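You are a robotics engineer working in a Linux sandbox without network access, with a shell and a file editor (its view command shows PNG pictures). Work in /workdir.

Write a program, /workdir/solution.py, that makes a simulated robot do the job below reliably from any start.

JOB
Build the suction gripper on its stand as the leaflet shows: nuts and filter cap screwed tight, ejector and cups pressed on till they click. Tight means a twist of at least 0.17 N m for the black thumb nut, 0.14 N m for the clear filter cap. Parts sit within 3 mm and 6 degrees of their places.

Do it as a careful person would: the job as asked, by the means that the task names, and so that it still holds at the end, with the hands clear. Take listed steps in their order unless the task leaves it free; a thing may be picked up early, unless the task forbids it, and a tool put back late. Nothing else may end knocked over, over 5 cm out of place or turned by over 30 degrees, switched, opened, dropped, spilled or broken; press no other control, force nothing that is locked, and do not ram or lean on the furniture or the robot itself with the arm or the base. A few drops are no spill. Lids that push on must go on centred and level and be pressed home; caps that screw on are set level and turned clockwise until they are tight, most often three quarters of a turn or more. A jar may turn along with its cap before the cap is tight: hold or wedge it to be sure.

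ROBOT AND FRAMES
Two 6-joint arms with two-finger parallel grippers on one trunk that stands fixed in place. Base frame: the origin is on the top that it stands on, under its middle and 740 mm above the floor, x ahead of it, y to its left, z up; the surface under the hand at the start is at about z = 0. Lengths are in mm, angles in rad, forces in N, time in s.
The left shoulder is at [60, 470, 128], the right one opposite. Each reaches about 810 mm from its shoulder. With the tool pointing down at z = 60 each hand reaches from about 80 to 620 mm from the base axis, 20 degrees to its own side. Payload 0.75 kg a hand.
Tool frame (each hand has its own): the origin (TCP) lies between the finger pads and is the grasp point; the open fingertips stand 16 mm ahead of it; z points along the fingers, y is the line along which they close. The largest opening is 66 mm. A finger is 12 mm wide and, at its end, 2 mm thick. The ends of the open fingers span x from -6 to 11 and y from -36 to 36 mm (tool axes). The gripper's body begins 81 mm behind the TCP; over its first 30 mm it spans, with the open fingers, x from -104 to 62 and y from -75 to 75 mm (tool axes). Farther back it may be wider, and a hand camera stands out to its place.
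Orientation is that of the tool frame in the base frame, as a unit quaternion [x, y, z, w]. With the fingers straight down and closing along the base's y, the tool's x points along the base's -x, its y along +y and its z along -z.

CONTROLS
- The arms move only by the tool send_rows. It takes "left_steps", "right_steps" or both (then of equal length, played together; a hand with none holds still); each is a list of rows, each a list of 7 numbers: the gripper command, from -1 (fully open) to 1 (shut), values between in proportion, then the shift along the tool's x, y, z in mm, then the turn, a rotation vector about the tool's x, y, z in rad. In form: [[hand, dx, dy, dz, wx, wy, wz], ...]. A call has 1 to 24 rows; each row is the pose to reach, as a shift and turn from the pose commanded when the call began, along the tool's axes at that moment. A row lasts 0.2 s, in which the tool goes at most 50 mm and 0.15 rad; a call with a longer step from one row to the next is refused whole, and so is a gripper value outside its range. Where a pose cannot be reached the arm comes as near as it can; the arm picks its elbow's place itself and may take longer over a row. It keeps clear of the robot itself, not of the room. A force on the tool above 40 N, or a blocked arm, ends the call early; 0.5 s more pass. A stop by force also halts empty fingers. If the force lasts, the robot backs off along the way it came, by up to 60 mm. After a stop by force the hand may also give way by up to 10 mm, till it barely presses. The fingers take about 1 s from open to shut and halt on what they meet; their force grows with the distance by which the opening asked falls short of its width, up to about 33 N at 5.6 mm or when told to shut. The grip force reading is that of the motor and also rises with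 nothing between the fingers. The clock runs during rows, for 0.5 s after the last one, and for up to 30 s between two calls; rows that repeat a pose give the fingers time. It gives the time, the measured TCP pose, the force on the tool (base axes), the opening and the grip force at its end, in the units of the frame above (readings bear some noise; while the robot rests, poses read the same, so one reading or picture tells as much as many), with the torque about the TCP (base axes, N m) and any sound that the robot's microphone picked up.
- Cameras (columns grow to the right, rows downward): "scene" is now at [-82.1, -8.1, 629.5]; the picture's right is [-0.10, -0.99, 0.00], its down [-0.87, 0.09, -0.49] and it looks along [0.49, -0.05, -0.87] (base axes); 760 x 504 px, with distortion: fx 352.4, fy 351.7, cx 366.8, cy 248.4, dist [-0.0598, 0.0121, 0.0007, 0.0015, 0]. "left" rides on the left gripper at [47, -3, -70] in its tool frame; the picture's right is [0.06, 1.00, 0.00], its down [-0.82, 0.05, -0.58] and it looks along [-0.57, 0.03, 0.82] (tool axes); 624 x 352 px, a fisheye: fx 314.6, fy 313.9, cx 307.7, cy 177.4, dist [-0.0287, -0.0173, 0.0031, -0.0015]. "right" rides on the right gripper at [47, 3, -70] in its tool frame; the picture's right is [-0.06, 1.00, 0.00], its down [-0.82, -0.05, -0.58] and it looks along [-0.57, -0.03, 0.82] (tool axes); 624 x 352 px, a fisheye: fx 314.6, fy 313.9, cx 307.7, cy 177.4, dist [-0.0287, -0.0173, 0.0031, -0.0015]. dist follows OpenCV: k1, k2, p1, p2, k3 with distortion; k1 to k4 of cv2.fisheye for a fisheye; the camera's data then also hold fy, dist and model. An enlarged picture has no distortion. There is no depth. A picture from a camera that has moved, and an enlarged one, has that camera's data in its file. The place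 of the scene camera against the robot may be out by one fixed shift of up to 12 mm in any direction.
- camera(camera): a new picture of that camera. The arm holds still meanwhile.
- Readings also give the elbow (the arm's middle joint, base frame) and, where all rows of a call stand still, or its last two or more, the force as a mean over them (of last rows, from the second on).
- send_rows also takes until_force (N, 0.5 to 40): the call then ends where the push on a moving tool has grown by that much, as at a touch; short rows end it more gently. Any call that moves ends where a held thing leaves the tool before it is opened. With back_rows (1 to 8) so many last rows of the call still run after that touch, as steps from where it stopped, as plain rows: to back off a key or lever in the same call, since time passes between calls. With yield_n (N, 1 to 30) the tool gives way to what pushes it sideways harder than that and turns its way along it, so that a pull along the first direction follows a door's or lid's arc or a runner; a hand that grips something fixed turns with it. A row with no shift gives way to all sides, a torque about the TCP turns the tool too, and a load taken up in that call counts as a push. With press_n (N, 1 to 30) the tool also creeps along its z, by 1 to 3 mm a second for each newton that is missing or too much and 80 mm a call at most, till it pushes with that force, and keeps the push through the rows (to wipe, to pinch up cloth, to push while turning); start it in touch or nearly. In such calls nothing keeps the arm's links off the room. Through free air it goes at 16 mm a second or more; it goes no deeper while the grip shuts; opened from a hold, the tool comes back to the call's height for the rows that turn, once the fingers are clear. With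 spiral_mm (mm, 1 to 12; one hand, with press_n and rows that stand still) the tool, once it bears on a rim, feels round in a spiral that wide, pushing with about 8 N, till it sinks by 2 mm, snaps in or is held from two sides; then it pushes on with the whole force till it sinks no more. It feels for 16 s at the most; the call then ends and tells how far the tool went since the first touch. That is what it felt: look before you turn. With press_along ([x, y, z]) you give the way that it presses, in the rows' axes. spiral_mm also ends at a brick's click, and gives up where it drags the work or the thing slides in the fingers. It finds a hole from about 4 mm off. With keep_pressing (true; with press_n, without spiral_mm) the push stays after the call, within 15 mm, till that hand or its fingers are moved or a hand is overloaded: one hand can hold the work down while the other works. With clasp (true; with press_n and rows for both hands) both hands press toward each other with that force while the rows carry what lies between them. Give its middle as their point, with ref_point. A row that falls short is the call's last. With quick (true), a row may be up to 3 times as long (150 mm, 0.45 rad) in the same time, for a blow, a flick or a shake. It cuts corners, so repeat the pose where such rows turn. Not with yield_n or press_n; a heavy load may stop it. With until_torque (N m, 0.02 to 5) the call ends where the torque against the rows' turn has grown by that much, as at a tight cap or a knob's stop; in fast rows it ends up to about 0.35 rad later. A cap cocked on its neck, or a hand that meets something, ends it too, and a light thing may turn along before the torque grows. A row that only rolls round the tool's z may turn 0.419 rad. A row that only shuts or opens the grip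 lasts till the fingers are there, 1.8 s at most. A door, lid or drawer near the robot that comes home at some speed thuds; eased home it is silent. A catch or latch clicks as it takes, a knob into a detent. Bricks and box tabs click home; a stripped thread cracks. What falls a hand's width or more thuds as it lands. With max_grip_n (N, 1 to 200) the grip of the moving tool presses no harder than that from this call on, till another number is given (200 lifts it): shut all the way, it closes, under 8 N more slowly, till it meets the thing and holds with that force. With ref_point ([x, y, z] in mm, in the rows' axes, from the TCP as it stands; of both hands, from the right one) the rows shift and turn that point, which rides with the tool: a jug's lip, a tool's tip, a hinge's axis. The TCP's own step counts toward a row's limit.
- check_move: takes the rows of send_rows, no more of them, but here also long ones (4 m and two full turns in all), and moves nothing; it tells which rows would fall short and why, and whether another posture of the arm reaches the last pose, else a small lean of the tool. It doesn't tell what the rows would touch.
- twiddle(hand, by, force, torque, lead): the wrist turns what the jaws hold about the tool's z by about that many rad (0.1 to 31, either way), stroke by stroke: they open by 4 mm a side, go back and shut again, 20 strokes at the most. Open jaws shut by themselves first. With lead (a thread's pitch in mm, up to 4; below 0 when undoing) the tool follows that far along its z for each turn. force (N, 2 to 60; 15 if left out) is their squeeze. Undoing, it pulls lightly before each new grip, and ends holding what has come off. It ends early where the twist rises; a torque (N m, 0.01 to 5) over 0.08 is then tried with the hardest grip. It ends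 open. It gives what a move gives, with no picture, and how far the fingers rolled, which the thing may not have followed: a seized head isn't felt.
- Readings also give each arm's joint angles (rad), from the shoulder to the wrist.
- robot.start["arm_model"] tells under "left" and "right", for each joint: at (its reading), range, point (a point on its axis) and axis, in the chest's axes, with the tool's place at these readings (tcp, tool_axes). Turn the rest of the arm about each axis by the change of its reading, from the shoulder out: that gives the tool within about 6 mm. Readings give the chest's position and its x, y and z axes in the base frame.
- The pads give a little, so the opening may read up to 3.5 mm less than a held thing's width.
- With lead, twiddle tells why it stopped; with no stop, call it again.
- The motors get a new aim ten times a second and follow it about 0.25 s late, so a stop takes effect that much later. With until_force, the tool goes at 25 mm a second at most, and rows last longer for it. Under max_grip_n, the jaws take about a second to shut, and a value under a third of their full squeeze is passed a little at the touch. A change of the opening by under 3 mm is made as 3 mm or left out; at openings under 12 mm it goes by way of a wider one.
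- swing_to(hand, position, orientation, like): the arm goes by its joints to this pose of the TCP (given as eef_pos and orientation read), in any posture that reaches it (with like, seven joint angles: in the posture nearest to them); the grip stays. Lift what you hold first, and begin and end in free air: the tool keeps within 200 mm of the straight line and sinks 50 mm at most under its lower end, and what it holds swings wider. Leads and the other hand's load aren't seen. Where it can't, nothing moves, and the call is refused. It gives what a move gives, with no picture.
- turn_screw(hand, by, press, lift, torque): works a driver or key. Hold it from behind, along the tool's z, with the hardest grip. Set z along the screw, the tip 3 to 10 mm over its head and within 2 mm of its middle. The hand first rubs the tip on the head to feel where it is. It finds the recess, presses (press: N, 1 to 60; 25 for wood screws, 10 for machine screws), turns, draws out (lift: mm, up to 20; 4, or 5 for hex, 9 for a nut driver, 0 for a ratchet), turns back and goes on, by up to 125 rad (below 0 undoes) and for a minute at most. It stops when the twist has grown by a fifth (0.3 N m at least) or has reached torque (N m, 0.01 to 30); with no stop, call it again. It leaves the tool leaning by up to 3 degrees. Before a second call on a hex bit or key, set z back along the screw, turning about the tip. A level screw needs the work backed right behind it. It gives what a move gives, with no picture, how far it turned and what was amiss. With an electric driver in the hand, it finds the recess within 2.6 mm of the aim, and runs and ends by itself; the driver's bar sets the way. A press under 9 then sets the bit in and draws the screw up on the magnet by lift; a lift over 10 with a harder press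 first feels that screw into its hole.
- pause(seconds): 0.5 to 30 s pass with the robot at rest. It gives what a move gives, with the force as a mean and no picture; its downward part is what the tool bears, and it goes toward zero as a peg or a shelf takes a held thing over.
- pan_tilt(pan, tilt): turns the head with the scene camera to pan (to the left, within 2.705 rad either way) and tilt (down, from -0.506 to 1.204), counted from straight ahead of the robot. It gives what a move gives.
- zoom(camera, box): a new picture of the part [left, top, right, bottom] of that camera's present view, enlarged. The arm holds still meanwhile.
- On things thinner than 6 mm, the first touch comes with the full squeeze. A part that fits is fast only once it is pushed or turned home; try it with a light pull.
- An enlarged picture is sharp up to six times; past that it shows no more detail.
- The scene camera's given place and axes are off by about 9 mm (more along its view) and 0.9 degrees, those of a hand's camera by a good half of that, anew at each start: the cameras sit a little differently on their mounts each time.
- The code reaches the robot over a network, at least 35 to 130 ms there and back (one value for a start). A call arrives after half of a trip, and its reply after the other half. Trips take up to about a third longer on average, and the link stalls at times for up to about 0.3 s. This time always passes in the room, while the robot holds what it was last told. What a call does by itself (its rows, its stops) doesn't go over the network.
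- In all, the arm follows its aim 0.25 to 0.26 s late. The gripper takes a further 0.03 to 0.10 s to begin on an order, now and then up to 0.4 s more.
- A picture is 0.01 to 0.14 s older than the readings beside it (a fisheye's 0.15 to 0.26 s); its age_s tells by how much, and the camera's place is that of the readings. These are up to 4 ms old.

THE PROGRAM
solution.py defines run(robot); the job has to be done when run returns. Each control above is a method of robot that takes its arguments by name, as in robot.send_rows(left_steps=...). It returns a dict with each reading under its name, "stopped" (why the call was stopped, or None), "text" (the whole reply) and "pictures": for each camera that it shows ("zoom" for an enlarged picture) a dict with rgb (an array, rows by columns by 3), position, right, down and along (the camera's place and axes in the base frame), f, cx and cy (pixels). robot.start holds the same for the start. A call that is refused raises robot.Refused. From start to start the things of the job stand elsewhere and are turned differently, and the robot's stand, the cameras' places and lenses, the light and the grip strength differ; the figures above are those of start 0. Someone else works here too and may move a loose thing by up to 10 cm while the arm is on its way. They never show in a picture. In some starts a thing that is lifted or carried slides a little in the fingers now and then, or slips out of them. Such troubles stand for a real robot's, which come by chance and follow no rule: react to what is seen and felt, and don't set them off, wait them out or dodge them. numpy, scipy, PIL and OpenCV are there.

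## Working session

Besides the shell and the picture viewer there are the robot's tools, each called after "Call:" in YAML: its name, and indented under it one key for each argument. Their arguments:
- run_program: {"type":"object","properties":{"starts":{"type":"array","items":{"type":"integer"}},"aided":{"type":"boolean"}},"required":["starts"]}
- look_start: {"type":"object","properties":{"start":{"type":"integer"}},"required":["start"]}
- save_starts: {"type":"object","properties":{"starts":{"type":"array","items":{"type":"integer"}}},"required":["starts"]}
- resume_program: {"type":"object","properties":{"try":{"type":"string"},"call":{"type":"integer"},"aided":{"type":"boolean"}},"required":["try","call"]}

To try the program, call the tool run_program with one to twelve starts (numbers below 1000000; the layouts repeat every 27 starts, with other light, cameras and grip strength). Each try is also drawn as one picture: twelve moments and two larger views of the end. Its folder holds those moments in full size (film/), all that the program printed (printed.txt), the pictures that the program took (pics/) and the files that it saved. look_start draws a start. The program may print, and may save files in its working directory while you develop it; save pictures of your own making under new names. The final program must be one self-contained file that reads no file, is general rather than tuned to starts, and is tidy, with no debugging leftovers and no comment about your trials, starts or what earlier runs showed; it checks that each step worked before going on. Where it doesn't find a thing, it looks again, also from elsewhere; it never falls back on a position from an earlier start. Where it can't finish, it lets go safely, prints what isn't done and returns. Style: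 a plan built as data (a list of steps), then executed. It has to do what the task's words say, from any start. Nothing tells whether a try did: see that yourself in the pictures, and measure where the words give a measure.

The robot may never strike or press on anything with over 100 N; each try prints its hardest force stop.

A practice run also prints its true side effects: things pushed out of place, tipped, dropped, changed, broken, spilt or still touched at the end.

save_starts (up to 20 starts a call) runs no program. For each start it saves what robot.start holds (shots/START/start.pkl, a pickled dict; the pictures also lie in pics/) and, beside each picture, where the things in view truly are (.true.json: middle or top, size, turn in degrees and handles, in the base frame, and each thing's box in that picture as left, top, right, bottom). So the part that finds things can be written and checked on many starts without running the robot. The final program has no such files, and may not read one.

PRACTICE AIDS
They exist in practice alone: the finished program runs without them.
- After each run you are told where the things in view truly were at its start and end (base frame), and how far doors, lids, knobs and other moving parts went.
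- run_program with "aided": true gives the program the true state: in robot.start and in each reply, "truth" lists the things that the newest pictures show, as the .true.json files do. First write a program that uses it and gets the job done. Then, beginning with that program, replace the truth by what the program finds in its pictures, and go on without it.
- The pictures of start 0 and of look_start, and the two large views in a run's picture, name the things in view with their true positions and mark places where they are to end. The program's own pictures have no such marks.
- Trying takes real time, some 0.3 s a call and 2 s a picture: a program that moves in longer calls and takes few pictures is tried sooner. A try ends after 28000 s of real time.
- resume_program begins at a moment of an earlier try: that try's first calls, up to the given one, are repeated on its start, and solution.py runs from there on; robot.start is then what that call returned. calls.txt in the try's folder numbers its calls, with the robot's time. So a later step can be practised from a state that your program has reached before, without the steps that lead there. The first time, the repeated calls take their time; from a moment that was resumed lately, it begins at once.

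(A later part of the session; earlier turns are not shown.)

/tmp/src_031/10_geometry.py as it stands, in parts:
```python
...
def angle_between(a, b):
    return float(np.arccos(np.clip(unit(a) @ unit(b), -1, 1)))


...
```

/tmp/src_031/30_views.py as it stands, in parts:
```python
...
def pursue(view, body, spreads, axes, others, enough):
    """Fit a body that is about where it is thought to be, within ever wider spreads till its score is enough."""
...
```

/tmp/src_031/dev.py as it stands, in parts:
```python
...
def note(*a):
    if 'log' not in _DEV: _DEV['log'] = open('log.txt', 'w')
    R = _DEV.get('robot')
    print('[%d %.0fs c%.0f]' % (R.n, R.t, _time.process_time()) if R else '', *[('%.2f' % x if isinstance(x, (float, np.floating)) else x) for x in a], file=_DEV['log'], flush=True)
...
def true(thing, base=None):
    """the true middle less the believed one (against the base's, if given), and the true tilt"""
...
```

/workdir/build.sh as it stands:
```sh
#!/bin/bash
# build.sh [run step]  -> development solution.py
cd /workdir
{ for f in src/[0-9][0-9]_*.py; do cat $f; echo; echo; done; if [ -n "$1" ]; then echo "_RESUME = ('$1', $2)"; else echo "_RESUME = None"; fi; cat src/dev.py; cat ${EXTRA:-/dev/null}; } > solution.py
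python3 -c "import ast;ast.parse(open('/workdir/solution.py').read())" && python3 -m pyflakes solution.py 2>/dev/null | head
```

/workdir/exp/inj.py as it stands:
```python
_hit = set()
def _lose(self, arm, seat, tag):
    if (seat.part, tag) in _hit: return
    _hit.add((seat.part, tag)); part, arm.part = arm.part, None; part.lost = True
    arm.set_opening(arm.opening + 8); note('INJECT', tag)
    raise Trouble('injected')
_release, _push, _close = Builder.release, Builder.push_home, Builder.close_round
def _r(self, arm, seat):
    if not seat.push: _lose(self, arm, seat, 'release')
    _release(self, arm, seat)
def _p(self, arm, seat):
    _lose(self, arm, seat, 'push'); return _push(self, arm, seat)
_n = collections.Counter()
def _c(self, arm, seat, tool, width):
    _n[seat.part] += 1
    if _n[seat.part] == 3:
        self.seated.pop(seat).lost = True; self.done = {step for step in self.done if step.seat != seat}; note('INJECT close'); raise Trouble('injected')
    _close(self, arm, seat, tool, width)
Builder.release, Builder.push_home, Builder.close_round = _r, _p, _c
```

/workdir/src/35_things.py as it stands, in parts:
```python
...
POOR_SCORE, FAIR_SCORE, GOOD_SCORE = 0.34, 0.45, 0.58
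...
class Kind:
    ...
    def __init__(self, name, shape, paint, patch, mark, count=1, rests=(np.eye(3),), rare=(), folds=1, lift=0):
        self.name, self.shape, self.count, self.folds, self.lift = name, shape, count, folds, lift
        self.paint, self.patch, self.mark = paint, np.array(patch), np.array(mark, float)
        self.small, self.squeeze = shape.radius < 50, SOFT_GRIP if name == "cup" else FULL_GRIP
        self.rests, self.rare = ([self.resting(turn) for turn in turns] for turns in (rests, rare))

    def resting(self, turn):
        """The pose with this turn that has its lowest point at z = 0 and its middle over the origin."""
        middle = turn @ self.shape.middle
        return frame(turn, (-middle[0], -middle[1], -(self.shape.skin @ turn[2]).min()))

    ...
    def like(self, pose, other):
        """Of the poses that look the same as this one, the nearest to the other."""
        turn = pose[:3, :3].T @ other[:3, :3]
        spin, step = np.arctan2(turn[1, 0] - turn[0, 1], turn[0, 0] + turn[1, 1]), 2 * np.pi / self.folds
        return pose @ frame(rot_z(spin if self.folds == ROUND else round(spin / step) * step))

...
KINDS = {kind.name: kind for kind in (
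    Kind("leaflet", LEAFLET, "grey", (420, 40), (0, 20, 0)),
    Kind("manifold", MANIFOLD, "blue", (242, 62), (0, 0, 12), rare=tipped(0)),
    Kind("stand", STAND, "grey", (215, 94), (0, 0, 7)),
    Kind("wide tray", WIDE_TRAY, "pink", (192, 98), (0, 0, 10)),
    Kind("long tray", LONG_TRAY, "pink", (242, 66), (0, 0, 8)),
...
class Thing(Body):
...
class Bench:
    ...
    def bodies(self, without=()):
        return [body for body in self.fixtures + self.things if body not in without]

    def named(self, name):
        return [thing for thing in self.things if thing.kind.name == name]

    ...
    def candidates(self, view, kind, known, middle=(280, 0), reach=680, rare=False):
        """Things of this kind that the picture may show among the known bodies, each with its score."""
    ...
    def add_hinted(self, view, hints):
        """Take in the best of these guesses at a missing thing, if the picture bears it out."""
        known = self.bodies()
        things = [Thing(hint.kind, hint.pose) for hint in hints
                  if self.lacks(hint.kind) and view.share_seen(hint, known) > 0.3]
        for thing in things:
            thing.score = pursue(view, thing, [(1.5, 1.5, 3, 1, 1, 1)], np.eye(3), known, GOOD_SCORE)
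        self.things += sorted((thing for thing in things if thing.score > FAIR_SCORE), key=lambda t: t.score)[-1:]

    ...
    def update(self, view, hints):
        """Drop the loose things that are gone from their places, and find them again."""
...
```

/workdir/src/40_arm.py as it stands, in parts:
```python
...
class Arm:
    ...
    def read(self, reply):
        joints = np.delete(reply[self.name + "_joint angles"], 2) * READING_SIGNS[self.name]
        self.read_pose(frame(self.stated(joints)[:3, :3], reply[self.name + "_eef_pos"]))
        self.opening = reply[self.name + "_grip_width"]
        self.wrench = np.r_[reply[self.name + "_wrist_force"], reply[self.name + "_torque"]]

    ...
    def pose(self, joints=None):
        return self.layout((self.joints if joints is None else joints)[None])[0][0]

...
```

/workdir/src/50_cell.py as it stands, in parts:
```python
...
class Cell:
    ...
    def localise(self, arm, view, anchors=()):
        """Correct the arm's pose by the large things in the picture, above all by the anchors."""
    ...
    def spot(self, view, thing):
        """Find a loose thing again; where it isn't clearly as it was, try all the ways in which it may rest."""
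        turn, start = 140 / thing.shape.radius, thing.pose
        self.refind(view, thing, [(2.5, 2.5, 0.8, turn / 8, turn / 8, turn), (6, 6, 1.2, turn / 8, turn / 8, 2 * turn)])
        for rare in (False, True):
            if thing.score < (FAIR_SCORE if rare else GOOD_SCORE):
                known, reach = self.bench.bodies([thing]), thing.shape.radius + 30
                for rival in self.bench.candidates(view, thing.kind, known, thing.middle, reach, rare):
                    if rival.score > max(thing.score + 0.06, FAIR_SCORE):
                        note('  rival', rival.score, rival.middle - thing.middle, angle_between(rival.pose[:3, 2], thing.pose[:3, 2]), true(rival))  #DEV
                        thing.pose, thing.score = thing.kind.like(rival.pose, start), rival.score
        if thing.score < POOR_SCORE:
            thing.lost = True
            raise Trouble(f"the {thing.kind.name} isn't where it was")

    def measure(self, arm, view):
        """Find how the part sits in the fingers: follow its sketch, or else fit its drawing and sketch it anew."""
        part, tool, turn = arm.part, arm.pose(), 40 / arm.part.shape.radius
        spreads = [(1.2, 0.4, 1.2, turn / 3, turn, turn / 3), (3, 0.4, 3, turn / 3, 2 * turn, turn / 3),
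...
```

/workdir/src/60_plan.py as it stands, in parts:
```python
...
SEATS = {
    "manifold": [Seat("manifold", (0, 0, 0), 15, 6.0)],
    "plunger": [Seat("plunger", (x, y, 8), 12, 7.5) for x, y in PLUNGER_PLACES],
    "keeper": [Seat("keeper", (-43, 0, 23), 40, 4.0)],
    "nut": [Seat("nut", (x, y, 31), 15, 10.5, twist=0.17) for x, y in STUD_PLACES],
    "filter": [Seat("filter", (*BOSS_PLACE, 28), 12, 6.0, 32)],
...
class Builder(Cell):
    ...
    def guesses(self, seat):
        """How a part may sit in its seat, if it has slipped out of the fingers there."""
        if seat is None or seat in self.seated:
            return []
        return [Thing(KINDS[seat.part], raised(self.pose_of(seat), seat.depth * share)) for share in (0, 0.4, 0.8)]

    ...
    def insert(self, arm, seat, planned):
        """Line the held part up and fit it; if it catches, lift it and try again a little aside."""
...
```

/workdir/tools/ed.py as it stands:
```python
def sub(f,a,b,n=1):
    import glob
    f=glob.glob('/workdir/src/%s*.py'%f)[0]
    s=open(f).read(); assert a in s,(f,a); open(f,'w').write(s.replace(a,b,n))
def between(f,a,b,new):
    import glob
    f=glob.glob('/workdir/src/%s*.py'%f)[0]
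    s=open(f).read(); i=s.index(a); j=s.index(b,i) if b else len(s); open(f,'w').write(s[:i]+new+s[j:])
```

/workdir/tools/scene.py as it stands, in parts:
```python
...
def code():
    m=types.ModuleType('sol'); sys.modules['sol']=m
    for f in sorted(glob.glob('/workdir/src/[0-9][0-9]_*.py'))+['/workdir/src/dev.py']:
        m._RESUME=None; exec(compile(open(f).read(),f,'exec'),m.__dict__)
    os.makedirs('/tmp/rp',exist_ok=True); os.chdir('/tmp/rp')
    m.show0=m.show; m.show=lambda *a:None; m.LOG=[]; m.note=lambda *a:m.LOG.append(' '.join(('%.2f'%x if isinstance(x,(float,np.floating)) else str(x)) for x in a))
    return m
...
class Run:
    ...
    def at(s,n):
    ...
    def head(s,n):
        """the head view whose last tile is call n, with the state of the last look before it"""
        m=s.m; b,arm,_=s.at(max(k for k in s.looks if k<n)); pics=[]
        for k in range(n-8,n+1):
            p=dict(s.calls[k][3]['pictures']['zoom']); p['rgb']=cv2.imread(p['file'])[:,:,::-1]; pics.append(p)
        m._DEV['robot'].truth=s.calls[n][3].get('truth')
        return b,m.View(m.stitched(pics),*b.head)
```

```bash
cd /workdir; cat > /tmp/e.py <<'EOF'
exec(open('/workdir/tools/ed.py').read())
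sub('35','''            thing.score = pursue(view, thing, [(1.5, 1.5, 3, 1, 1, 1)], np.eye(3), known, GOOD_SCORE)
''','''            thing.score = pursue(view, thing, [(1.5, 1.5, 3, 1, 1, 1), thing.kind.leaning], np.eye(3), known, 0.8)
''')
sub('35','''        self.rests, self.rare = ([self.resting(turn) for turn in turns] for turns in (rests, rare))
''','''        self.rests, self.rare = ([self.resting(turn) for turn in turns] for turns in (rests, rare))
        self.leaning = (4, 4, 5, *[min(300 / shape.radius, 12)] * 3)
''')
sub('50','''        for rare in (False, True):
            if thing.score < (FAIR_SCORE if rare else GOOD_SCORE):
                known, reach = self.bench.bodies([thing]), thing.shape.radius + 30
                for rival in self.bench.candidates(view, thing.kind, known, thing.middle, reach, rare):
                    if rival.score > max(thing.score + 0.06, FAIR_SCORE):
                        note('  rival', rival.score, rival.middle - thing.middle, angle_between(rival.pose[:3, 2], thing.pose[:3, 2]), true(rival))  #DEV
                        thing.pose, thing.score = thing.kind.like(rival.pose, start), rival.score
''','''        known, reach = self.bench.bodies([thing]), thing.shape.radius + 30
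        for rare in (False, True):
            if thing.score < (FAIR_SCORE if rare else GOOD_SCORE):
                rivals = self.bench.candidates(view, thing.kind, known, thing.middle, reach, rare)
                if rare:
                    rivals.append(leaning := Thing(thing.kind, start))
                    leaning.score = pursue(view, leaning, [thing.kind.leaning], np.eye(3), known, 0) - 0.08
                for rival in rivals:
                    if rival.score > max(thing.score + 0.06, FAIR_SCORE):
                        note('  rival', rival.score, rival.middle - thing.middle, angle_between(rival.pose[:3, 2], thing.pose[:3, 2]), true(rival))  #DEV
                        thing.pose, thing.score = thing.kind.like(rival.pose, start), rival.score
''')
EOF
python3 /tmp/e.py; cat > /tmp/t1.py <<'EOF'
import sys; sys.path.insert(0,'/workdir/tools')
from scene import *
m=code(); R=Run(m,'033_start67')
b,view=R.head(896)
man=b.bench.named('manifold')[0]; b.seated[m.SEATS['manifold'][0]]=man
ej=b.bench.named('ejector')[0]; ej.lost=True
seat=m.SEATS['ejector'][0]
b.bench.update(view,b.guesses(seat)); print([(t.score,m.true(t)) for t in b.bench.named('ejector')])
for n in (898,911,929,942):
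    b,arm,view=R.at(n); b.localise(arm,view)
    ej=b.bench.named('ejector')[0]
    b.spot(view,ej); print(n,ej.score,m.true(ej))
print({k.name:np.round(k.leaning,1) for k in m.KINDS.values()})
EOF
python3 /tmp/t1.py; EXTRA=exp/inj.py ./build.sh 033_start67 15; grep -n "STEP 15" runs/033_start67/log.txt | head -1
```

```text
[(0.7372877317316392, 'TRUE+1.2,-1.2,+0.7/t17~15')]
890:[862 1377s c79] STEP 15 press in the ejectorTraceback (most recent call last):
  File "/tmp/t1.py", line 12, in <module>
    b.spot(view,ej); print(n,ej.score,m.true(ej))
    ~~~~~~^^^^^^^^^
  File "/workdir/src/50_cell.py", line 147, in spot
    raise Trouble(f"the {thing.kind.name} isn't where it was")
sol.Trouble: the ejector isn't where it was
```

```bash
cd /workdir; sed -i 's/self.leaning = (4, 4, 5, \*\[min(300 \/ shape.radius, 12)\] \* 3)/self.leaning = (5, 5, 6, *[min(350 \/ shape.radius, 12)] * 3)/' src/35_things.py; python3 /tmp/t1.py; EXTRA=exp/inj.py ./build.sh 033_start67 15
```

```text
[(0.7367286029933156, 'TRUE+1.4,-1.2,+0.4/t17~15')]
898 0.6325715778933632 TRUE+1.5,-1.3,-1.5/t17~16
911 0.6281111205948724 TRUE+1.1,-1.4,-1.0/t17~16
929 0.6302067006958856 TRUE+1.2,-1.4,-0.9/t17~16
942 0.6189371048079597 TRUE+1.5,-1.4,-1.3/t17~16
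{'leaflet': array([5. , 5. , 6. , 1.3, 1.3, 1.3]), 'manifold': array([5. , 5. , 6. , 2.8, 2.8, 2.8]), 'stand': array([5. , 5. , 6. , 2.6, 2.6, 2.6]), 'wide tray': array([5. , 5. , 6. , 3.3, 3.3, 3.3]), 'long tray': array([5. , 5. , 6. , 2.8, 2.8, 2.8]), 'keeper': array([5. , 5. , 6. , 4.5, 4.5, 4.5]), 'ejector': array([ 5. ,  5. ,  6. , 10.6, 10.6, 10.6]), 'cup': array([ 5,  5,  6, 12, 12, 12]), 'plunger': array([ 5,  5,  6, 12, 12, 12]), 'cap': array([ 5,  5,  6, 12, 12, 12]), 'nut': array([ 5,  5,  6, 12, 12, 12]), 'filter': array([ 5,  5,  6, 12, 12, 12])}
```

Call:
resume_program:
  try: "033_start67"
  call: 862
  aided: true

```text
start 67: the program ran to its end; ended at 2105 s after 441 calls; force stops 0; side effects: none; picture: runs/034_start67/film.png
truly, at the start (base frame, mm): blue manifold middle [183.0, 263.0, 23.0], turned 19.0 degrees; keeper plate middle [374.0, 314.0, 16.0], turned -90.0 degrees; white filter middle [385.0, -21.0, 11.0], turned -129.0 degrees; brass plunger middle [116.0, -257.0, 28.0], turned -109.0 degrees; brass plunger middle [182.0, -317.0, 28.0], turned 74.0 degrees; brass plunger middle [162.0, -22.0, 28.0], turned 80.0 degrees; brass plunger middle [71.0, -153.0, 28.0], turned -164.0 degrees; black thumb nut middle [442.0, -423.0, 8.0], turned -30.0 degrees; black thumb nut middle [354.0, 111.0, 12.0], turned 81.0 degrees; clear filter cap middle [443.0, -312.0, 18.0], turned -127.0 degrees; vacuum ejector middle [291.0, -474.0, 9.0], turned -10.0 degrees; red suction cup middle [199.0, -141.0, 10.0], turned 49.0 degrees; red suction cup middle [283.0, -375.0, 10.0], turned -160.0 degrees; red suction cup middle [345.0, -401.0, 10.0], turned -100.0 degrees; red suction cup middle [383.0, -107.0, 10.0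], turned -8.0 degrees; keeper rest middle [374.0, 314.0, 6.0], turned -90.0 degrees
truly, at the end (base frame, mm): blue manifold middle [295.0, 29.0, 51.0], turned -90.0 degrees; keeper plate middle [294.0, 72.0, 55.0], turned -90.0 degrees; white filter middle [296.0, -72.0, 67.0], turned -129.0 degrees; brass plunger middle [278.0, 97.0, 64.0], turned -18.0 degrees; brass plunger middle [279.0, 47.0, 64.0], turned -150.0 degrees; brass plunger middle [310.0, 97.0, 64.0], turned 124.0 degrees; brass plunger middle [310.0, 47.0, 64.0], turned -28.0 degrees; black thumb nut middle [294.0, 133.0, 66.0], turned -75.0 degrees; black thumb nut middle [295.0, 11.0, 66.0], turned 178.0 degrees; clear filter cap middle [295.0, -72.0, 66.0], turned 34.0 degrees; vacuum ejector middle [295.0, -30.0, 68.0], turned -89.0 degrees; red suction cup middle [278.0, 97.0, 96.0], turned 134.0 degrees; red suction cup middle [310.0, 47.0, 95.0], turned -15.0 degrees; red suction cup middle [278.0, 47.0, 96.0], turned -101.0 degrees; red suction cup middle [310.0, 97.0, 96.0], turned -18.0 degrees; keeper rest middle [373.0, 314.0, 6.0], turned -90.0 degrees
press in the ejector: injected
press on cup 1: injected
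The suction gripper is built.
```

```bash
cd /workdir; ./build.sh; df -h /workdir | tail -1; du -sh runs; nproc
```

```text
/dev/vda        252G  5.9G   76G   8% /
4.3G	runs
2
```

Call:
run_program:
  starts: [54,55,56,58,59,60,61,62,63,64,65,66]
  aided: true

```text
start 54: the program ran to its end; ended at 1716 s after 1003 calls; force stops 4, the hardest at 46 N; side effects: none; picture: runs/035_start54/film.png
truly, at the start (base frame, mm): blue manifold middle [228.0, 283.0, 23.0], turned -70.0 degrees; keeper plate middle [372.0, 337.0, 16.0], turned -95.0 degrees; white filter middle [394.0, -463.0, 11.0], turned 176.0 degrees; brass plunger middle [378.0, -38.0, 28.0], turned 132.0 degrees; brass plunger middle [69.0, -18.0, 28.0], turned -166.0 degrees; brass plunger middle [410.0, -103.0, 28.0], turned -139.0 degrees; brass plunger middle [275.0, -398.0, 28.0], turned -137.0 degrees; black thumb nut middle [186.0, -165.0, 8.0], turned 23.0 degrees; black thumb nut middle [204.0, -49.0, 8.0], turned 32.0 degrees; clear filter cap middle [470.0, -174.0, 18.0], turned 10.0 degrees; vacuum ejector middle [95.0, -278.0, 9.0], turned -141.0 degrees; red suction cup middle [201.0, -1.0, 10.0], turned 153.0 degrees; red suction cup middle [331.0, -416.0, 10.0], turned 6.0 degrees; red suction cup middle [213.0, -123.0, 10.0], turned -35.0 degrees; red suction cup middle [159.0, -59.0, 10.0], turned -91.0 degrees; leaflet middle [559.0, 80.0, 133.0], turned -97.0 degrees
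truly, at the end (base frame, mm): blue manifold middle [371.0, 50.0, 23.0], turned -91.0 degrees; keeper plate middle [371.0, 94.0, 27.0], turned 89.0 degrees; white filter middle [369.0, -50.0, 39.0], turned 144.0 degrees; brass plunger middle [389.0, 118.0, 36.0], turned -141.0 degrees; brass plunger middle [355.0, 68.0, 36.0], turned 29.0 degrees; brass plunger middle [388.0, 68.0, 36.0], turned -146.0 degrees; brass plunger middle [356.0, 119.0, 36.0], turned -5.0 degrees; black thumb nut middle [370.0, 32.0, 39.0], turned 47.0 degrees; black thumb nut middle [373.0, 154.0, 38.0], turned -122.0 degrees; clear filter cap middle [368.0, -51.0, 38.0], turned -61.0 degrees; vacuum ejector middle [369.0, -9.0, 40.0], turned -91.0 degrees; red suction cup middle [346.0, 68.0, 70.0], turned -154.0 degrees; red suction cup middle [309.0, -368.0, 14.0], turned 25.0 degrees; red suction cup middle [356.0, 119.0, 68.0], turned -178.0 degrees; red suction cup middle [389.0, 118.0, 68.0], turned 17.0 degrees; keeper rest middle [371.0, 337.0, 6.0], turned -95.0 degrees
set on nut 2: the nut isn't where it was
press on cup 4: the cup slipped out of the fingers
press on cup 4: the cup doesn't go into its seat
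press on cup 4: the cup isn't where it was
press on cup 4: the cup isn't where it was
press on cup 4: the cup isn't where it was
press on cup 4: the cup isn't where it was
press on cup 4: the cup isn't where it was
press on cup 4: the cup isn't where it was
Not done: press on cup 4; take the hands clear

start 55: the program ran to its end; ended at 1468 s after 824 calls; force stops 0; side effects: none; picture: runs/035_start55/film.png
truly, at the start (base frame, mm): blue manifold middle [196.0, 223.0, 23.0], turned 52.0 degrees; keeper plate middle [351.0, 290.0, 16.0], turned -76.0 degrees; white filter middle [443.0, -279.0, 11.0], turned -1.0 degrees; brass plunger middle [203.0, 49.0, 28.0], turned -46.0 degrees; brass plunger middle [144.0, -261.0, 28.0], turned -65.0 degrees; brass plunger middle [240.0, -388.0, 28.0], turned -113.0 degrees; brass plunger middle [387.0, -455.0, 28.0], turned -2.0 degrees; black thumb nut middle [445.0, -363.0, 8.0], turned -141.0 degrees; black thumb nut middle [318.0, 7.0, 20.0], turned -126.0 degrees; clear filter cap middle [362.0, -191.0, 32.0], turned 13.0 degrees; vacuum ejector middle [525.0, -130.0, 9.0], turned 56.0 degrees; red suction cup middle [298.0, -137.0, 10.0], turned 141.0 degrees; red suction cup middle [202.0, -162.0, 10.0], turned 41.0 degrees; red suction cup middle [252.0, -111.0, 10.0], turned -159.0 degrees; red suction cup middle [158.0, -310.0, 10.0], turned 22.0 degrees; plunger holder middle [260.0, -260.0, 9.0], turned -90.0 degrees
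truly, at the end (base frame, mm): blue manifold middle [295.0, 29.0, 51.0], turned -90.0 degrees; keeper plate middle [295.0, 71.0, 55.0], turned -90.0 degrees; white filter middle [296.0, -72.0, 67.0], turned -56.0 degrees; brass plunger middle [312.0, 97.0, 64.0], turned 134.0 degrees; brass plunger middle [279.0, 97.0, 64.0], turned 87.0 degrees; brass plunger middle [279.0, 46.0, 64.0], turned 38.0 degrees; brass plunger middle [311.0, 47.0, 64.0], turned -117.0 degrees; black thumb nut middle [295.0, 11.0, 67.0], turned 98.0 degrees; black thumb nut middle [296.0, 133.0, 66.0], turned -100.0 degrees; clear filter cap middle [295.0, -72.0, 66.0], turned -91.0 degrees; vacuum ejector middle [295.0, -30.0, 68.0], turned -89.0 degrees; red suction cup middle [279.0, 46.0, 95.0], turned -126.0 degrees; red suction cup middle [311.0, 47.0, 95.0], turned 11.0 degrees; red suction cup middle [279.0, 97.0, 96.0], turned -176.0 degrees; red suction cup middle [312.0, 97.0, 95.0], turned 5.0 degrees; keeper rest middle [350.0, 289.0, 6.0], turned -76.0 degrees
The suction gripper is built.

start 56: the program ran to its end; ended at 1448 s after 828 calls; force stops 0; side effects: none; picture: runs/035_start56/film.png
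truly, at the start (base frame, mm): blue manifold middle [206.0, 237.0, 23.0], turned -123.0 degrees; keeper plate middle [361.0, 252.0, 16.0], turned -92.0 degrees; white filter middle [331.0, -327.0, 11.0], turned -151.0 degrees; brass plunger middle [527.0, -184.0, 28.0], turned 82.0 degrees; brass plunger middle [489.0, -262.0, 28.0], turned -53.0 degrees; brass plunger middle [123.0, -64.0, 28.0], turned 3.0 degrees; brass plunger middle [217.0, -125.0, 28.0], turned 92.0 degrees; black thumb nut middle [211.0, -70.0, 8.0], turned -161.0 degrees; black thumb nut middle [442.0, -314.0, 8.0], turned -13.0 degrees; clear filter cap middle [376.0, -187.0, 32.0], turned -92.0 degrees; vacuum ejector middle [243.0, -410.0, 9.0], turned 43.0 degrees; red suction cup middle [176.0, -201.0, 10.0], turned 85.0 degrees; red suction cup middle [385.0, -65.0, 10.0], turned 62.0 degrees; red suction cup middle [181.0, -16.0, 10.0], turned -35.0 degrees; red suction cup middle [280.0, 38.0, 22.0], turned 172.0 degrees; fittings holder middle [380.0, -260.0, 7.0], turned -90.0 degrees
truly, at the end (base frame, mm): blue manifold middle [295.0, 29.0, 51.0], turned -90.0 degrees; keeper plate middle [296.0, 71.0, 55.0], turned 90.0 degrees; white filter middle [295.0, -72.0, 67.0], turned 147.0 degrees; brass plunger middle [279.0, 46.0, 64.0], turned 20.0 degrees; brass plunger middle [279.0, 97.0, 64.0], turned -128.0 degrees; brass plunger middle [312.0, 97.0, 64.0], turned -11.0 degrees; brass plunger middle [311.0, 46.0, 64.0], turned 150.0 degrees; black thumb nut middle [296.0, 133.0, 67.0], turned -56.0 degrees; black thumb nut middle [295.0, 11.0, 66.0], turned -124.0 degrees; clear filter cap middle [295.0, -72.0, 66.0], turned 46.0 degrees; vacuum ejector middle [295.0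, -31.0, 68.0], turned -90.0 degrees; red suction cup middle [280.0, 46.0, 95.0], turned -174.0 degrees; red suction cup middle [312.0, 46.0, 96.0], turned 10.0 degrees; red suction cup middle [312.0, 97.0, 95.0], turned -51.0 degrees; red suction cup middle [280.0, 97.0, 95.0], turned 107.0 degrees; fittings holder middle [380.0, -260.0, 7.0], turned -90.0 degrees
press in the ejector: the ejector isn't where it was
The suction gripper is built.

start 58: the program ran to its end; ended at 2617 s after 1717 calls; force stops 0; side effects: none; picture: runs/035_start58/film.png
truly, at the start (base frame, mm): blue manifold middle [6.0, 293.0, 23.0], turned -12.0 degrees; keeper plate middle [286.0, 253.0, 16.0], turned -98.0 degrees; white filter middle [111.0, -12.0, 11.0], turned 108.0 degrees; brass plunger middle [400.0, -214.0, 28.0], turned 48.0 degrees; brass plunger middle [41.0, -127.0, 28.0], turned -128.0 degrees; brass plunger middle [-47.0, -129.0, 28.0], turned -140.0 degrees; brass plunger middle [486.0, -176.0, 28.0], turned -180.0 degrees; black thumb nut middle [96.0, -92.0, 8.0], turned 123.0 degrees; black thumb nut middle [277.0, 71.0, 8.0], turned -161.0 degrees; clear filter cap middle [342.0, -326.0, 18.0], turned -40.0 degrees; vacuum ejector middle [249.0, -455.0, 9.0], turned -179.0 degrees; red suction cup middle [123.0, 117.0, 14.0], turned -150.0 degrees; red suction cup middle [338.0, -419.0, 10.0], turned -180.0 degrees; red suction cup middle [259.0, 8.0, 10.0], turned -68.0 degrees; red suction cup middle [223.0, -222.0, 10.0], turned 112.0 degrees; leaflet middle [473.0, 135.0, 133.0], turned -96.0 degrees
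truly, at the end (base frame, mm): blue manifold middle [282.0, 2.0, 23.0], turned -85.0 degrees; keeper plate middle [278.0, 44.0, 27.0], turned -85.0 degrees; white filter middle [291.0, -98.0, 39.0], turned 87.0 degrees; brass plunger middle [264.0, 18.0, 36.0], turned 155.0 degrees; brass plunger middle [260.0, 68.0, 36.0], turned -136.0 degrees; brass plunger middle [296.0, 21.0, 36.0], turned -100.0 degrees; black thumb nut middle [284.0, -16.0, 38.0], turned 63.0 degrees; black thumb nut middle [273.0, 106.0, 39.0], turned -66.0 degrees; clear filter cap middle [291.0, -99.0, 38.0], turned 147.0 degrees; vacuum ejector middle [287.0, -57.0, 40.0], turned -85.0 degrees; red suction cup middle [61.0, 136.0, 14.0], turned 143.0 degrees; red suction cup middle [260.0, 68.0, 67.0], turned -78.0 degrees; red suction cup middle [292.0, 71.0, 68.0], turned 32.0 degrees; red suction cup middle [264.0, 18.0, 68.0], turned -21.0 degrees; fittings holder middle [280.0, -260.0, 7.0], turned -90.0 degrees; keeper rest middle [285.0, 254.0, 6.0], turned -98.0 degrees
press on cup 4: the cup doesn't go into its seat
press on cup 4: the cup doesn't go into its seat
press on cup 4: the cup doesn't go into its seat
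press on cup 4: the cup doesn't go into its seat
press on cup 4: the cup doesn't go into its seat
press on cup 4: the cup doesn't go into its seat
press on cup 4: the cup doesn't go into its seat
press on cup 4: the cup doesn't go into its seat
Not done: press on cup 4; take the hands clear

start 59: the program ran to its end; ended at 2654 s after 1639 calls; force stops 0; side effects: gr cup1 is still touched; picture: runs/035_start59/film.png
truly, at the start (base frame, mm): blue manifold middle [216.0, 270.0, 23.0], turned 48.0 degrees; keeper plate middle [400.0, 215.0, 16.0], turned -104.0 degrees; white filter middle [446.0, -490.0, 11.0], turned -97.0 degrees; brass plunger middle [358.0, -32.0, 28.0], turned 131.0 degrees; brass plunger middle [556.0, -266.0, 28.0], turned -21.0 degrees; brass plunger middle [310.0, -539.0, 28.0], turned 97.0 degrees; brass plunger middle [119.0, 12.0, 28.0], turned 123.0 degrees; black thumb nut middle [358.0, -100.0, 8.0], turned 97.0 degrees; black thumb nut middle [265.0, -38.0, 20.0], turned 93.0 degrees; clear filter cap middle [205.0, -436.0, 18.0], turned 4.0 degrees; vacuum ejector middle [452.0, -397.0, 28.0], turned -6.0 degrees; red suction cup middle [147.0, -270.0, 10.0], turned 26.0 degrees; red suction cup middle [318.0, -436.0, 10.0], turned 108.0 degrees; red suction cup middle [369.0, -248.0, 24.0], turned 85.0 degrees; red suction cup middle [405.0, -138.0, 10.0], turned 91.0 degrees; plunger holder middle [260.0, -310.0, 9.0], turned -90.0 degrees
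truly, at the end (base frame, mm): blue manifold middle [296.0, 146.0, 44.0], turned 84.0 degrees; keeper plate middle [292.0, 105.0, 56.0], turned -96.0 degrees; white filter middle [308.0, 248.0, 42.0], turned 107.0 degrees; brass plunger middle [305.0, 81.0, 69.0], turned -17.0 degrees; brass plunger middle [279.0, 133.0, 60.0], turned 27.0 degrees; brass plunger middle [311.0, 129.0, 60.0], turned 50.0 degrees; brass plunger middle [273.0, 84.0, 69.0], turned 27.0 degrees; black thumb nut middle [285.0, 47.0, 78.0], turned 43.0 degrees; black thumb nut middle [299.0, 167.0, 56.0], turned 37.0 degrees; clear filter cap middle [308.0, 248.0, 41.0], turned -11.0 degrees; vacuum ejector middle [304.0, 207.0, 50.0], turned 84.0 degrees; red suction cup middle [147.0, -270.0, 10.0], turned 26.0 degrees; red suction cup middle [369.0, 430.0, 283.0], turned 174.0 degrees; red suction cup middle [283.0, 76.0, 76.0], turned 110.0 degrees; red suction cup middle [186.0, 9.0, 10.0], turned 13.0 degrees; fittings holder middle [385.0, -298.0, 7.0], turned -90.0 degrees
press on cup 2: the cup slipped out of the fingers
press on cup 2: the cup doesn't go into its seat
press on cup 2: the cup doesn't go into its seat
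press on cup 2: the cup doesn't go into its seat
press on cup 2: the cup doesn't go into its seat
press on cup 2: the cup doesn't go into its seat
press on cup 2: the cup doesn't go into its seat
press on cup 2: the cup slipped out of the fingers
Not done: press on cup 2; press on cup 3; press on cup 4; take the hands clear

start 60: the program ran to its end; ended at 2693 s after 1740 calls; force stops 0; side effects: none; picture: runs/035_start60/film.png
truly, at the start (base frame, mm): blue manifold middle [130.0, 223.0, 23.0], turned 70.0 degrees; keeper plate middle [295.0, 326.0, 16.0], turned -106.0 degrees; white filter middle [191.0, -65.0, 11.0], turned -107.0 degrees; brass plunger middle [133.0, 22.0, 28.0], turned -77.0 degrees; brass plunger middle [215.0, 10.0, 28.0], turned 40.0 degrees; brass plunger middle [150.0, -328.0, 28.0], turned 45.0 degrees; brass plunger middle [231.0, -425.0, 28.0], turned 174.0 degrees; black thumb nut middle [307.0, -6.0, 20.0], turned -72.0 degrees; black thumb nut middle [475.0, -263.0, 8.0], turned 36.0 degrees; clear filter cap middle [194.0, -214.0, 18.0], turned -105.0 degrees; vacuum ejector middle [527.0, -133.0, 9.0], turned -30.0 degrees; red suction cup middle [323.0, -288.0, 10.0], turned 10.0 degrees; red suction cup middle [203.0, -121.0, 10.0], turned 1.0 degrees; red suction cup middle [402.0, -442.0, 10.0], turned -126.0 degrees; red suction cup middle [314.0, -130.0, 10.0], turned -105.0 degrees; fittings holder middle [380.0, -260.0, 7.0], turned -90.0 degrees
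truly, at the end (base frame, mm): 
press on cup 3: the cup doesn't go into its seat
press on cup 3: the cup doesn't go into its seat
press on cup 3: the cup doesn't go into its seat
press on cup 3: the cup doesn't go into its seat
press on cup 3: the cup doesn't go into its seat
press on cup 3: the cup doesn't go into its seat
press on cup 3: the cup doesn't go into its seat
press on cup 3: the cup doesn't go into its seat
Not done: press on cup 3; press on cup 4; take the hands clear

start 61: the program ran to its end; ended at 1782 s after 1068 calls; force stops 0; side effects: none; picture: runs/035_start61/film.png
truly, at the start (base frame, mm): blue manifold middle [88.0, 183.0, 23.0], turned 151.0 degrees; keeper plate middle [391.0, 290.0, 16.0], turned -69.0 degrees; white filter middle [182.0, -79.0, 11.0], turned -149.0 degrees; brass plunger middle [139.0, 57.0, 28.0], turned -162.0 degrees; brass plunger middle [458.0, -327.0, 28.0], turned 71.0 degrees; brass plunger middle [420.0, -55.0, 28.0], turned 132.0 degrees; brass plunger middle [218.0, -156.0, 28.0], turned 125.0 degrees; black thumb nut middle [414.0, 15.0, 8.0], turned -167.0 degrees; black thumb nut middle [325.0, -318.0, 22.0], turned -9.0 degrees; clear filter cap middle [172.0, -216.0, 18.0], turned -17.0 degrees; vacuum ejector middle [159.0, -5.0, 9.0], turned -170.0 degrees; red suction cup middle [382.0, -90.0, 10.0], turned -75.0 degrees; red suction cup middle [190.0, 65.0, 10.0], turned 74.0 degrees; red suction cup middle [304.0, -434.0, 10.0], turned -20.0 degrees; red suction cup middle [141.0, -347.0, 10.0], turned 166.0 degrees; fittings holder middle [366.0, -279.0, 7.0], turned -106.0 degrees
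truly, at the end (base frame, mm): blue manifold middle [295.0, 28.0, 51.0], turned -90.0 degrees; keeper plate middle [295.0, 71.0, 55.0], turned -90.0 degrees; white filter middle [295.0, -72.0, 67.0], turned 88.0 degrees; brass plunger middle [311.0, 97.0, 64.0], turned -127.0 degrees; brass plunger middle [311.0, 46.0, 64.0], turned -51.0 degrees; brass plunger middle [279.0, 97.0, 64.0], turned 175.0 degrees; brass plunger middle [279.0, 46.0, 64.0], turned -131.0 degrees; black thumb nut middle [295.0, 132.0, 66.0], turned 103.0 degrees; black thumb nut middle [295.0, 10.0, 66.0], turned -149.0 degrees; clear filter cap middle [295.0, -73.0, 66.0], turned -41.0 degrees; vacuum ejector middle [294.0, -31.0, 68.0], turned -89.0 degrees; red suction cup middle [279.0, 47.0, 95.0], turned -77.0 degrees; red suction cup middle [279.0, 96.0, 96.0], turned -111.0 degrees; red suction cup middle [311.0, 96.0, 96.0], turned -57.0 degrees; red suction cup middle [310.0, 46.0, 95.0], turned -156.0 degrees; fittings holder middle [366.0, -279.0, 7.0], turned -106.0 degrees
lay on the keeper plate: the keeper slipped out of the fingers
press in the ejector: the ejector slipped out of the fingers
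press on cup 1: the cup doesn't go into its seat
press on cup 3: the cup slipped out of the fingers
press on cup 3: the cup slipped out of the fingers
The suction gripper is built.

start 62: the program ran to its end; ended at 1673 s after 965 calls; force stops 0; side effects: none; picture: runs/035_start62/film.png
truly, at the start (base frame, mm): blue manifold middle [133.0, 245.0, 23.0], turned -82.0 degrees; keeper plate middle [330.0, 350.0, 16.0], turned -59.0 degrees; white filter middle [197.0, -39.0, 11.0], turned 69.0 degrees; brass plunger middle [463.0, -187.0, 28.0], turned 134.0 degrees; brass plunger middle [262.0, -440.0, 28.0], turned 98.0 degrees; brass plunger middle [69.0, -66.0, 28.0], turned 142.0 degrees; brass plunger middle [279.0, -133.0, 28.0], turned 162.0 degrees; black thumb nut middle [214.0, 132.0, 8.0], turned 56.0 degrees; black thumb nut middle [154.0, -31.0, 8.0], turned -127.0 degrees; clear filter cap middle [438.0, -346.0, 18.0], turned 171.0 degrees; vacuum ejector middle [395.0, -77.0, 9.0], turned 47.0 degrees; red suction cup middle [169.0, 19.0, 10.0], turned 162.0 degrees; red suction cup middle [363.0, -97.0, 14.0], turned -78.0 degrees; red suction cup middle [174.0, -379.0, 10.0], turned 35.0 degrees; red suction cup middle [186.0, -235.0, 10.0], turned -68.0 degrees; leaflet middle [560.0, 78.0, 133.0], turned -90.0 degrees
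truly, at the end (base frame, mm): blue manifold middle [244.0, 67.0, 53.0], turned 2.0 degrees; keeper plate middle [202.0, 65.0, 46.0], turned -177.0 degrees; white filter middle [337.0, 71.0, 95.0], turned 12.0 degrees; brass plunger middle [175.0, 48.0, 48.0], turned 148.0 degrees; brass plunger middle [327.0, -325.0, 7.0], turned 13.0 degrees; brass plunger middle [174.0, 80.0, 48.0], turned 146.0 degrees; brass plunger middle [224.0, 51.0, 61.0], turned 44.0 degrees; black thumb nut middle [257.0, 68.0, 73.0], turned -167.0 degrees; black thumb nut middle [140.0, 63.0, 42.0], turned -134.0 degrees; clear filter cap middle [338.0, 71.0, 94.0], turned 121.0 degrees; vacuum ejector middle [292.0, 69.0, 86.0], turned 2.0 degrees; red suction cup middle [169.0, 19.0, 10.0], turned 162.0 degrees; red suction cup middle [159.0, 200.0, 14.0], turned 19.0 degrees; red suction cup middle [174.0, -379.0, 10.0], turned 35.0 degrees; red suction cup middle [304.0, 169.0, 10.0], turned -110.0 degrees; leaflet middle [560.0, 78.0, 133.0], turned -90.0 degrees
put in plunger 4: the plunger slipped out of the fingers
put in plunger 4: the plunger isn't where it was
press on cup 2: the cup slipped out of the fingers
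press on cup 2: the cup isn't where it was
press on cup 2: the cup isn't where it was
press on cup 2: the cup isn't where it was
press on cup 2: the cup isn't where it was
press on cup 2: the cup doesn't go into its seat
press on cup 2: the left arm fell short: None
press on cup 2: the left arm fell short: None
Not done: press on cup 2; press on cup 3; press on cup 4; take the hands clear

start 63: the program ran to its end; ended at 1321 s after 768 calls; force stops 0; side effects: none; picture: runs/035_start63/film.png
truly, at the start (base frame, mm): blue manifold middle [124.0, 278.0, 23.0], turned 171.0 degrees; keeper plate middle [324.0, 278.0, 16.0], turned -88.0 degrees; white filter middle [350.0, -95.0, 11.0], turned -20.0 degrees; brass plunger middle [165.0, 161.0, 28.0], turned 124.0 degrees; brass plunger middle [80.0, -268.0, 28.0], turned 102.0 degrees; brass plunger middle [489.0, -204.0, 28.0], turned 31.0 degrees; brass plunger middle [444.0, -206.0, 28.0], turned -112.0 degrees; black thumb nut middle [175.0, -19.0, 8.0], turned -64.0 degrees; black thumb nut middle [351.0, -417.0, 8.0], turned 167.0 degrees; clear filter cap middle [324.0, -22.0, 18.0], turned -137.0 degrees; vacuum ejector middle [517.0, -313.0, 9.0], turned -44.0 degrees; red suction cup middle [108.0, 42.0, 10.0], turned -177.0 degrees; red suction cup middle [262.0, -336.0, 10.0], turned 148.0 degrees; red suction cup middle [319.0, -185.0, 24.0], turned 103.0 degrees; red suction cup middle [200.0, -117.0, 10.0], turned 62.0 degrees; leaflet middle [514.0, 93.0, 133.0], turned -85.0 degrees
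truly, at the end (base frame, mm): blue manifold middle [246.0, 29.0, 51.0], turned -90.0 degrees; keeper plate middle [245.0, 73.0, 55.0], turned 90.0 degrees; white filter middle [246.0, -71.0, 67.0], turned -110.0 degrees; brass plunger middle [261.0, 97.0, 64.0], turned -125.0 degrees; brass plunger middle [229.0, 47.0, 64.0], turned -167.0 degrees; brass plunger middle [229.0, 97.0, 64.0], turned -102.0 degrees; brass plunger middle [261.0, 47.0, 64.0], turned 9.0 degrees; black thumb nut middle [246.0, 133.0, 66.0], turned 22.0 degrees; black thumb nut middle [246.0, 11.0, 66.0], turned 148.0 degrees; clear filter cap middle [245.0, -72.0, 66.0], turned -124.0 degrees; vacuum ejector middle [245.0, -30.0, 68.0], turned -90.0 degrees; red suction cup middle [262.0, 47.0, 95.0], turned -18.0 degrees; red suction cup middle [229.0, 47.0, 95.0], turned -142.0 degrees; red suction cup middle [261.0, 97.0, 96.0], turned -43.0 degrees; red suction cup middle [230.0, 97.0, 95.0], turned -177.0 degrees; fittings holder middle [330.0, -260.0, 7.0], turned -90.0 degrees
The suction gripper is built.

start 64: the program ran to its end; ended at 2360 s after 1335 calls; force stops 1, the hardest at 55 N; side effects: none; picture: runs/035_start64/film.png
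truly, at the start (base frame, mm): blue manifold middle [125.0, 260.0, 23.0], turned -22.0 degrees; keeper plate middle [362.0, 364.0, 16.0], turned -118.0 degrees; white filter middle [173.0, -82.0, 11.0], turned 39.0 degrees; brass plunger middle [178.0, -368.0, 28.0], turned 29.0 degrees; brass plunger middle [286.0, -95.0, 32.0], turned 108.0 degrees; brass plunger middle [584.0, -385.0, 28.0], turned 30.0 degrees; brass plunger middle [348.0, -84.0, 28.0], turned 96.0 degrees; black thumb nut middle [182.0, -14.0, 8.0], turned -72.0 degrees; black thumb nut middle [163.0, -292.0, 8.0], turned 176.0 degrees; clear filter cap middle [240.0, -385.0, 18.0], turned 47.0 degrees; vacuum ejector middle [548.0, -205.0, 9.0], turned 159.0 degrees; red suction cup middle [363.0, 21.0, 10.0], turned 170.0 degrees; red suction cup middle [232.0, -115.0, 10.0], turned -5.0 degrees; red suction cup middle [320.0, -255.0, 10.0], turned -95.0 degrees; red suction cup middle [322.0, -144.0, 10.0], turned 143.0 degrees; keeper rest middle [362.0, 364.0, 6.0], turned -118.0 degrees
truly, at the end (base frame, mm): blue manifold middle [135.0, 64.0, 23.0], turned -123.0 degrees; keeper plate middle [158.0, 99.0, 27.0], turned 57.0 degrees; white filter middle [80.0, -22.0, 39.0], turned -140.0 degrees; brass plunger middle [158.0, 70.0, 36.0], turned -165.0 degrees; brass plunger middle [158.0, 130.0, 36.0], turned -46.0 degrees; brass plunger middle [185.0, 112.0, 36.0], turned -146.0 degrees; black thumb nut middle [191.0, 151.0, 38.0], turned -50.0 degrees; black thumb nut middle [125.0, 49.0, 38.0], turned -9.0 degrees; clear filter cap middle [80.0, -21.0, 38.0], turned 119.0 degrees; vacuum ejector middle [103.0, 14.0, 40.0], turned -122.0 degrees; red suction cup middle [158.0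, 130.0, 67.0], turned -167.0 degrees; red suction cup middle [184.0, 111.0, 68.0], turned -18.0 degrees; red suction cup middle [182.0, -39.0, 10.0], turned -164.0 degrees; red suction cup middle [131.0, 88.0, 67.0], turned 175.0 degrees; keeper rest middle [362.0, 364.0, 6.0], turned -118.0 degrees; fittings holder middle [380.0, -260.0, 7.0], turned -90.0 degrees
press on cup 4: the cup doesn't go into its seat
press on cup 4: the cup isn't where it was
press on cup 4: the cup isn't where it was
press on cup 4: the cup isn't where it was
press on cup 4: the cup didn't get to its seat
press on cup 4: the cup isn't where it was
press on cup 4: the cup doesn't go into its seat
press on cup 4: the right arm fell short: stopped in row 14 (right hand): the force on the tool passed its limit at 55 N (the readings are from after the stop); the commanded pose is now the measured one
Not done: press on cup 4; take the hands clear

start 65: the program ran to its end; ended at 1090 s after 647 calls; force stops 0; side effects: none; picture: runs/035_start65/film.png
truly, at the start (base frame, mm): blue manifold middle [193.0, 309.0, 23.0], turned -95.0 degrees; keeper plate middle [346.0, 361.0, 16.0], turned -107.0 degrees; white filter middle [475.0, -376.0, 11.0], turned 101.0 degrees; brass plunger middle [196.0, 51.0, 28.0], turned -59.0 degrees; brass plunger middle [154.0, 47.0, 28.0], turned 152.0 degrees; brass plunger middle [133.0, -3.0, 28.0], turned 120.0 degrees; brass plunger middle [398.0, -11.0, 28.0], turned 58.0 degrees; black thumb nut middle [434.0, -255.0, 8.0], turned 3.0 degrees; black thumb nut middle [305.0, -439.0, 8.0], turned 89.0 degrees; clear filter cap middle [181.0, -182.0, 18.0], turned -147.0 degrees; vacuum ejector middle [326.0, -368.0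, 9.0], turned 49.0 degrees; red suction cup middle [150.0, -346.0, 10.0], turned 109.0 degrees; red suction cup middle [201.0, -56.0, 10.0], turned 128.0 degrees; red suction cup middle [359.0, -64.0, 10.0], turned 119.0 degrees; red suction cup middle [343.0, -134.0, 10.0], turned 115.0 degrees; fittings holder middle [380.0, -260.0, 7.0], turned -90.0 degrees
truly, at the end (base frame, mm): blue manifold middle [295.0, 29.0, 51.0], turned -90.0 degrees; keeper plate middle [295.0, 72.0, 55.0], turned 90.0 degrees; white filter middle [486.0, -360.0, 7.0], turned 150.0 degrees; brass plunger middle [311.0, 47.0, 64.0], turned 135.0 degrees; brass plunger middle [311.0, 97.0, 64.0], turned -145.0 degrees; brass plunger middle [279.0, 97.0, 64.0], turned -46.0 degrees; brass plunger middle [279.0, 47.0, 64.0], turned -42.0 degrees; black thumb nut middle [295.0, 11.0, 67.0], turned -109.0 degrees; black thumb nut middle [296.0, 133.0, 66.0], turned -106.0 degrees; clear filter cap middle [181.0, -182.0, 18.0], turned -147.0 degrees; vacuum ejector middle [326.0, -368.0, 9.0], turned 49.0 degrees; red suction cup middle [150.0, -346.0, 10.0], turned 109.0 degrees; red suction cup middle [201.0, -56.0, 10.0], turned 128.0 degrees; red suction cup middle [80.0, -138.0, 10.0], turned 81.0 degrees; red suction cup middle [343.0, -134.0, 10.0], turned 115.0 degrees; keeper rest middle [346.0, 361.0, 6.0], turned -107.0 degrees
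put on the filter: the filter slipped out of the fingers
put on the filter: the fingers didn't close on the filter as they should
put on the filter: the fingers didn't close on the filter as they should
put on the filter: the fingers didn't close on the filter as they should
put on the filter: the filter isn't where it was
put on the filter: the fingers didn't close on the filter as they should
put on the filter: the filter isn't where it was
put on the filter: the fingers didn't close on the filter as they should
Not done: put on the filter; set on the filter cap; screw the filter cap tight; press in the ejector; press on cup 1; press on cup 2; press on cup 3; press on cup 4; take the hands clear

start 66: the program ran to its end; ended at 1460 s after 825 calls; force stops 0; side effects: none; picture: runs/035_start66/film.png
truly, at the start (base frame, mm): blue manifold middle [189.0, 180.0, 23.0], turned 46.0 degrees; keeper plate middle [370.0, 222.0, 16.0], turned -63.0 degrees; white filter middle [166.0, -71.0, 11.0], turned -152.0 degrees; brass plunger middle [339.0, -26.0, 18.0], turned -20.0 degrees; brass plunger middle [232.0, -140.0, 28.0], turned 169.0 degrees; brass plunger middle [131.0, -160.0, 28.0], turned 178.0 degrees; brass plunger middle [326.0, -265.0, 28.0], turned 79.0 degrees; black thumb nut middle [403.0, -361.0, 22.0], turned 128.0 degrees; black thumb nut middle [355.0, -154.0, 22.0], turned 100.0 degrees; clear filter cap middle [390.0, -432.0, 18.0], turned -42.0 degrees; vacuum ejector middle [456.0, -247.0, 9.0], turned 165.0 degrees; red suction cup middle [450.0, -152.0, 10.0], turned -37.0 degrees; red suction cup middle [214.0, -37.0, 10.0], turned 60.0 degrees; red suction cup middle [225.0, -419.0, 10.0], turned 11.0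 degrees; red suction cup middle [391.0, -266.0, 24.0], turned -36.0 degrees; fittings holder middle [380.0, -260.0, 7.0], turned -90.0 degrees
truly, at the end (base frame, mm): blue manifold middle [295.0, 29.0, 51.0], turned -90.0 degrees; keeper plate middle [295.0, 72.0, 55.0], turned -90.0 degrees; white filter middle [295.0, -72.0, 67.0], turned -148.0 degrees; brass plunger middle [311.0, 97.0, 64.0], turned 72.0 degrees; brass plunger middle [279.0, 47.0, 64.0], turned 78.0 degrees; brass plunger middle [279.0, 97.0, 64.0], turned -79.0 degrees; brass plunger middle [310.0, 47.0, 64.0], turned -9.0 degrees; black thumb nut middle [295.0, 11.0, 67.0], turned 79.0 degrees; black thumb nut middle [295.0, 133.0, 66.0], turned 93.0 degrees; clear filter cap middle [294.0, -72.0, 66.0], turned 179.0 degrees; vacuum ejector middle [294.0, -30.0, 69.0], turned -90.0 degrees; red suction cup middle [279.0, 97.0, 96.0], turned 13.0 degrees; red suction cup middle [279.0, 47.0, 95.0], turned -176.0 degrees; red suction cup middle [310.0, 47.0, 96.0], turned -21.0 degrees; red suction cup middle [311.0, 97.0, 96.0], turned -34.0 degrees; fittings holder middle [380.0, -260.0, 7.0], turned -90.0 degrees
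The suction gripper is built.
```

```bash
cd /workdir; for s in 54 58 59 60 62 64; do echo "== $s"; grep -E "STEP 1[6-9]|TROUBLE" runs/035_start$s/log.txt | cut -c1-100 | head -8; done
```

```text
== 54
[256 419s c34] TROUBLE the nut isn't where it was 
[598 995s c59] STEP 16 press on cup 1
[634 1065s c62] STEP 17 press on cup 2
[668 1124s c64] STEP 18 press on cup 3
[723 1223s c69] STEP 19 press on cup 4
[733 1242s c71] TROUBLE the cup slipped out of the fingers 
[743 1244s c72] STEP 19 press on cup 4
[889 1532s c82] TROUBLE the cup doesn't go into its seat 
== 58
[574 974s c59] STEP 16 press on cup 1
[606 1031s c61] STEP 17 press on cup 2
[642 1096s c64] STEP 18 press on cup 3
[676 1159s c67] STEP 19 press on cup 4
[818 1384s c78] TROUBLE the cup doesn't go into its seat 
[840 1408s c80] STEP 19 press on cup 4
[939 1549s c87] TROUBLE the cup doesn't go into its seat 
[961 1571s c89] STEP 19 press on cup 4
== 59
[635 1116s c65] STEP 16 press on cup 1
[665 1167s c68] STEP 17 press on cup 2
[675 1187s c69] TROUBLE the cup slipped out of the fingers 
[685 1192s c70] STEP 17 press on cup 2
[833 1432s c80] TROUBLE the cup doesn't go into its seat 
[857 1462s c82] STEP 17 press on cup 2
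[977 1659s c91] TROUBLE the cup doesn't go into its seat 
[999 1684s c93] STEP 17 press on cup 2
== 60
[588 1004s c55] STEP 16 press on cup 1
[625 1070s c57] STEP 17 press on cup 2
[663 1136s c60] STEP 18 press on cup 3
[797 1351s c72] TROUBLE the cup doesn't go into its seat 
[819 1372s c74] STEP 18 press on cup 3
[933 1541s c82] TROUBLE the cup doesn't go into its seat 
[955 1564s c84] STEP 18 press on cup 3
[1057 1714s c91] TROUBLE the cup doesn't go into its seat 
== 62
[187 323s c22] TROUBLE the plunger slipped out of the fingers 
[200 336s c24] TROUBLE the plunger isn't where it was 
[683 1175s c64] STEP 16 press on cup 1
[717 1237s c66] STEP 17 press on cup 2
[731 1274s c67] TROUBLE the cup slipped out of the fingers 
[742 1281s c68] STEP 17 press on cup 2
[748 1298s c70] TROUBLE the cup isn't where it was 
[758 1302s c70] STEP 17 press on cup 2
== 64
[677 1201s c67] STEP 16 press on cup 1
[713 1270s c69] STEP 17 press on cup 2
[778 1392s c74] STEP 18 press on cup 3
[832 1487s c78] STEP 19 press on cup 4
[1017 1809s c90] TROUBLE the cup doesn't go into its seat 
[1029 1830s c91] TROUBLE the cup isn't where it was 
[1041 1842s c93] STEP 19 press on cup 4
[1051 1870s c97] TROUBLE the cup isn't where it was 
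```

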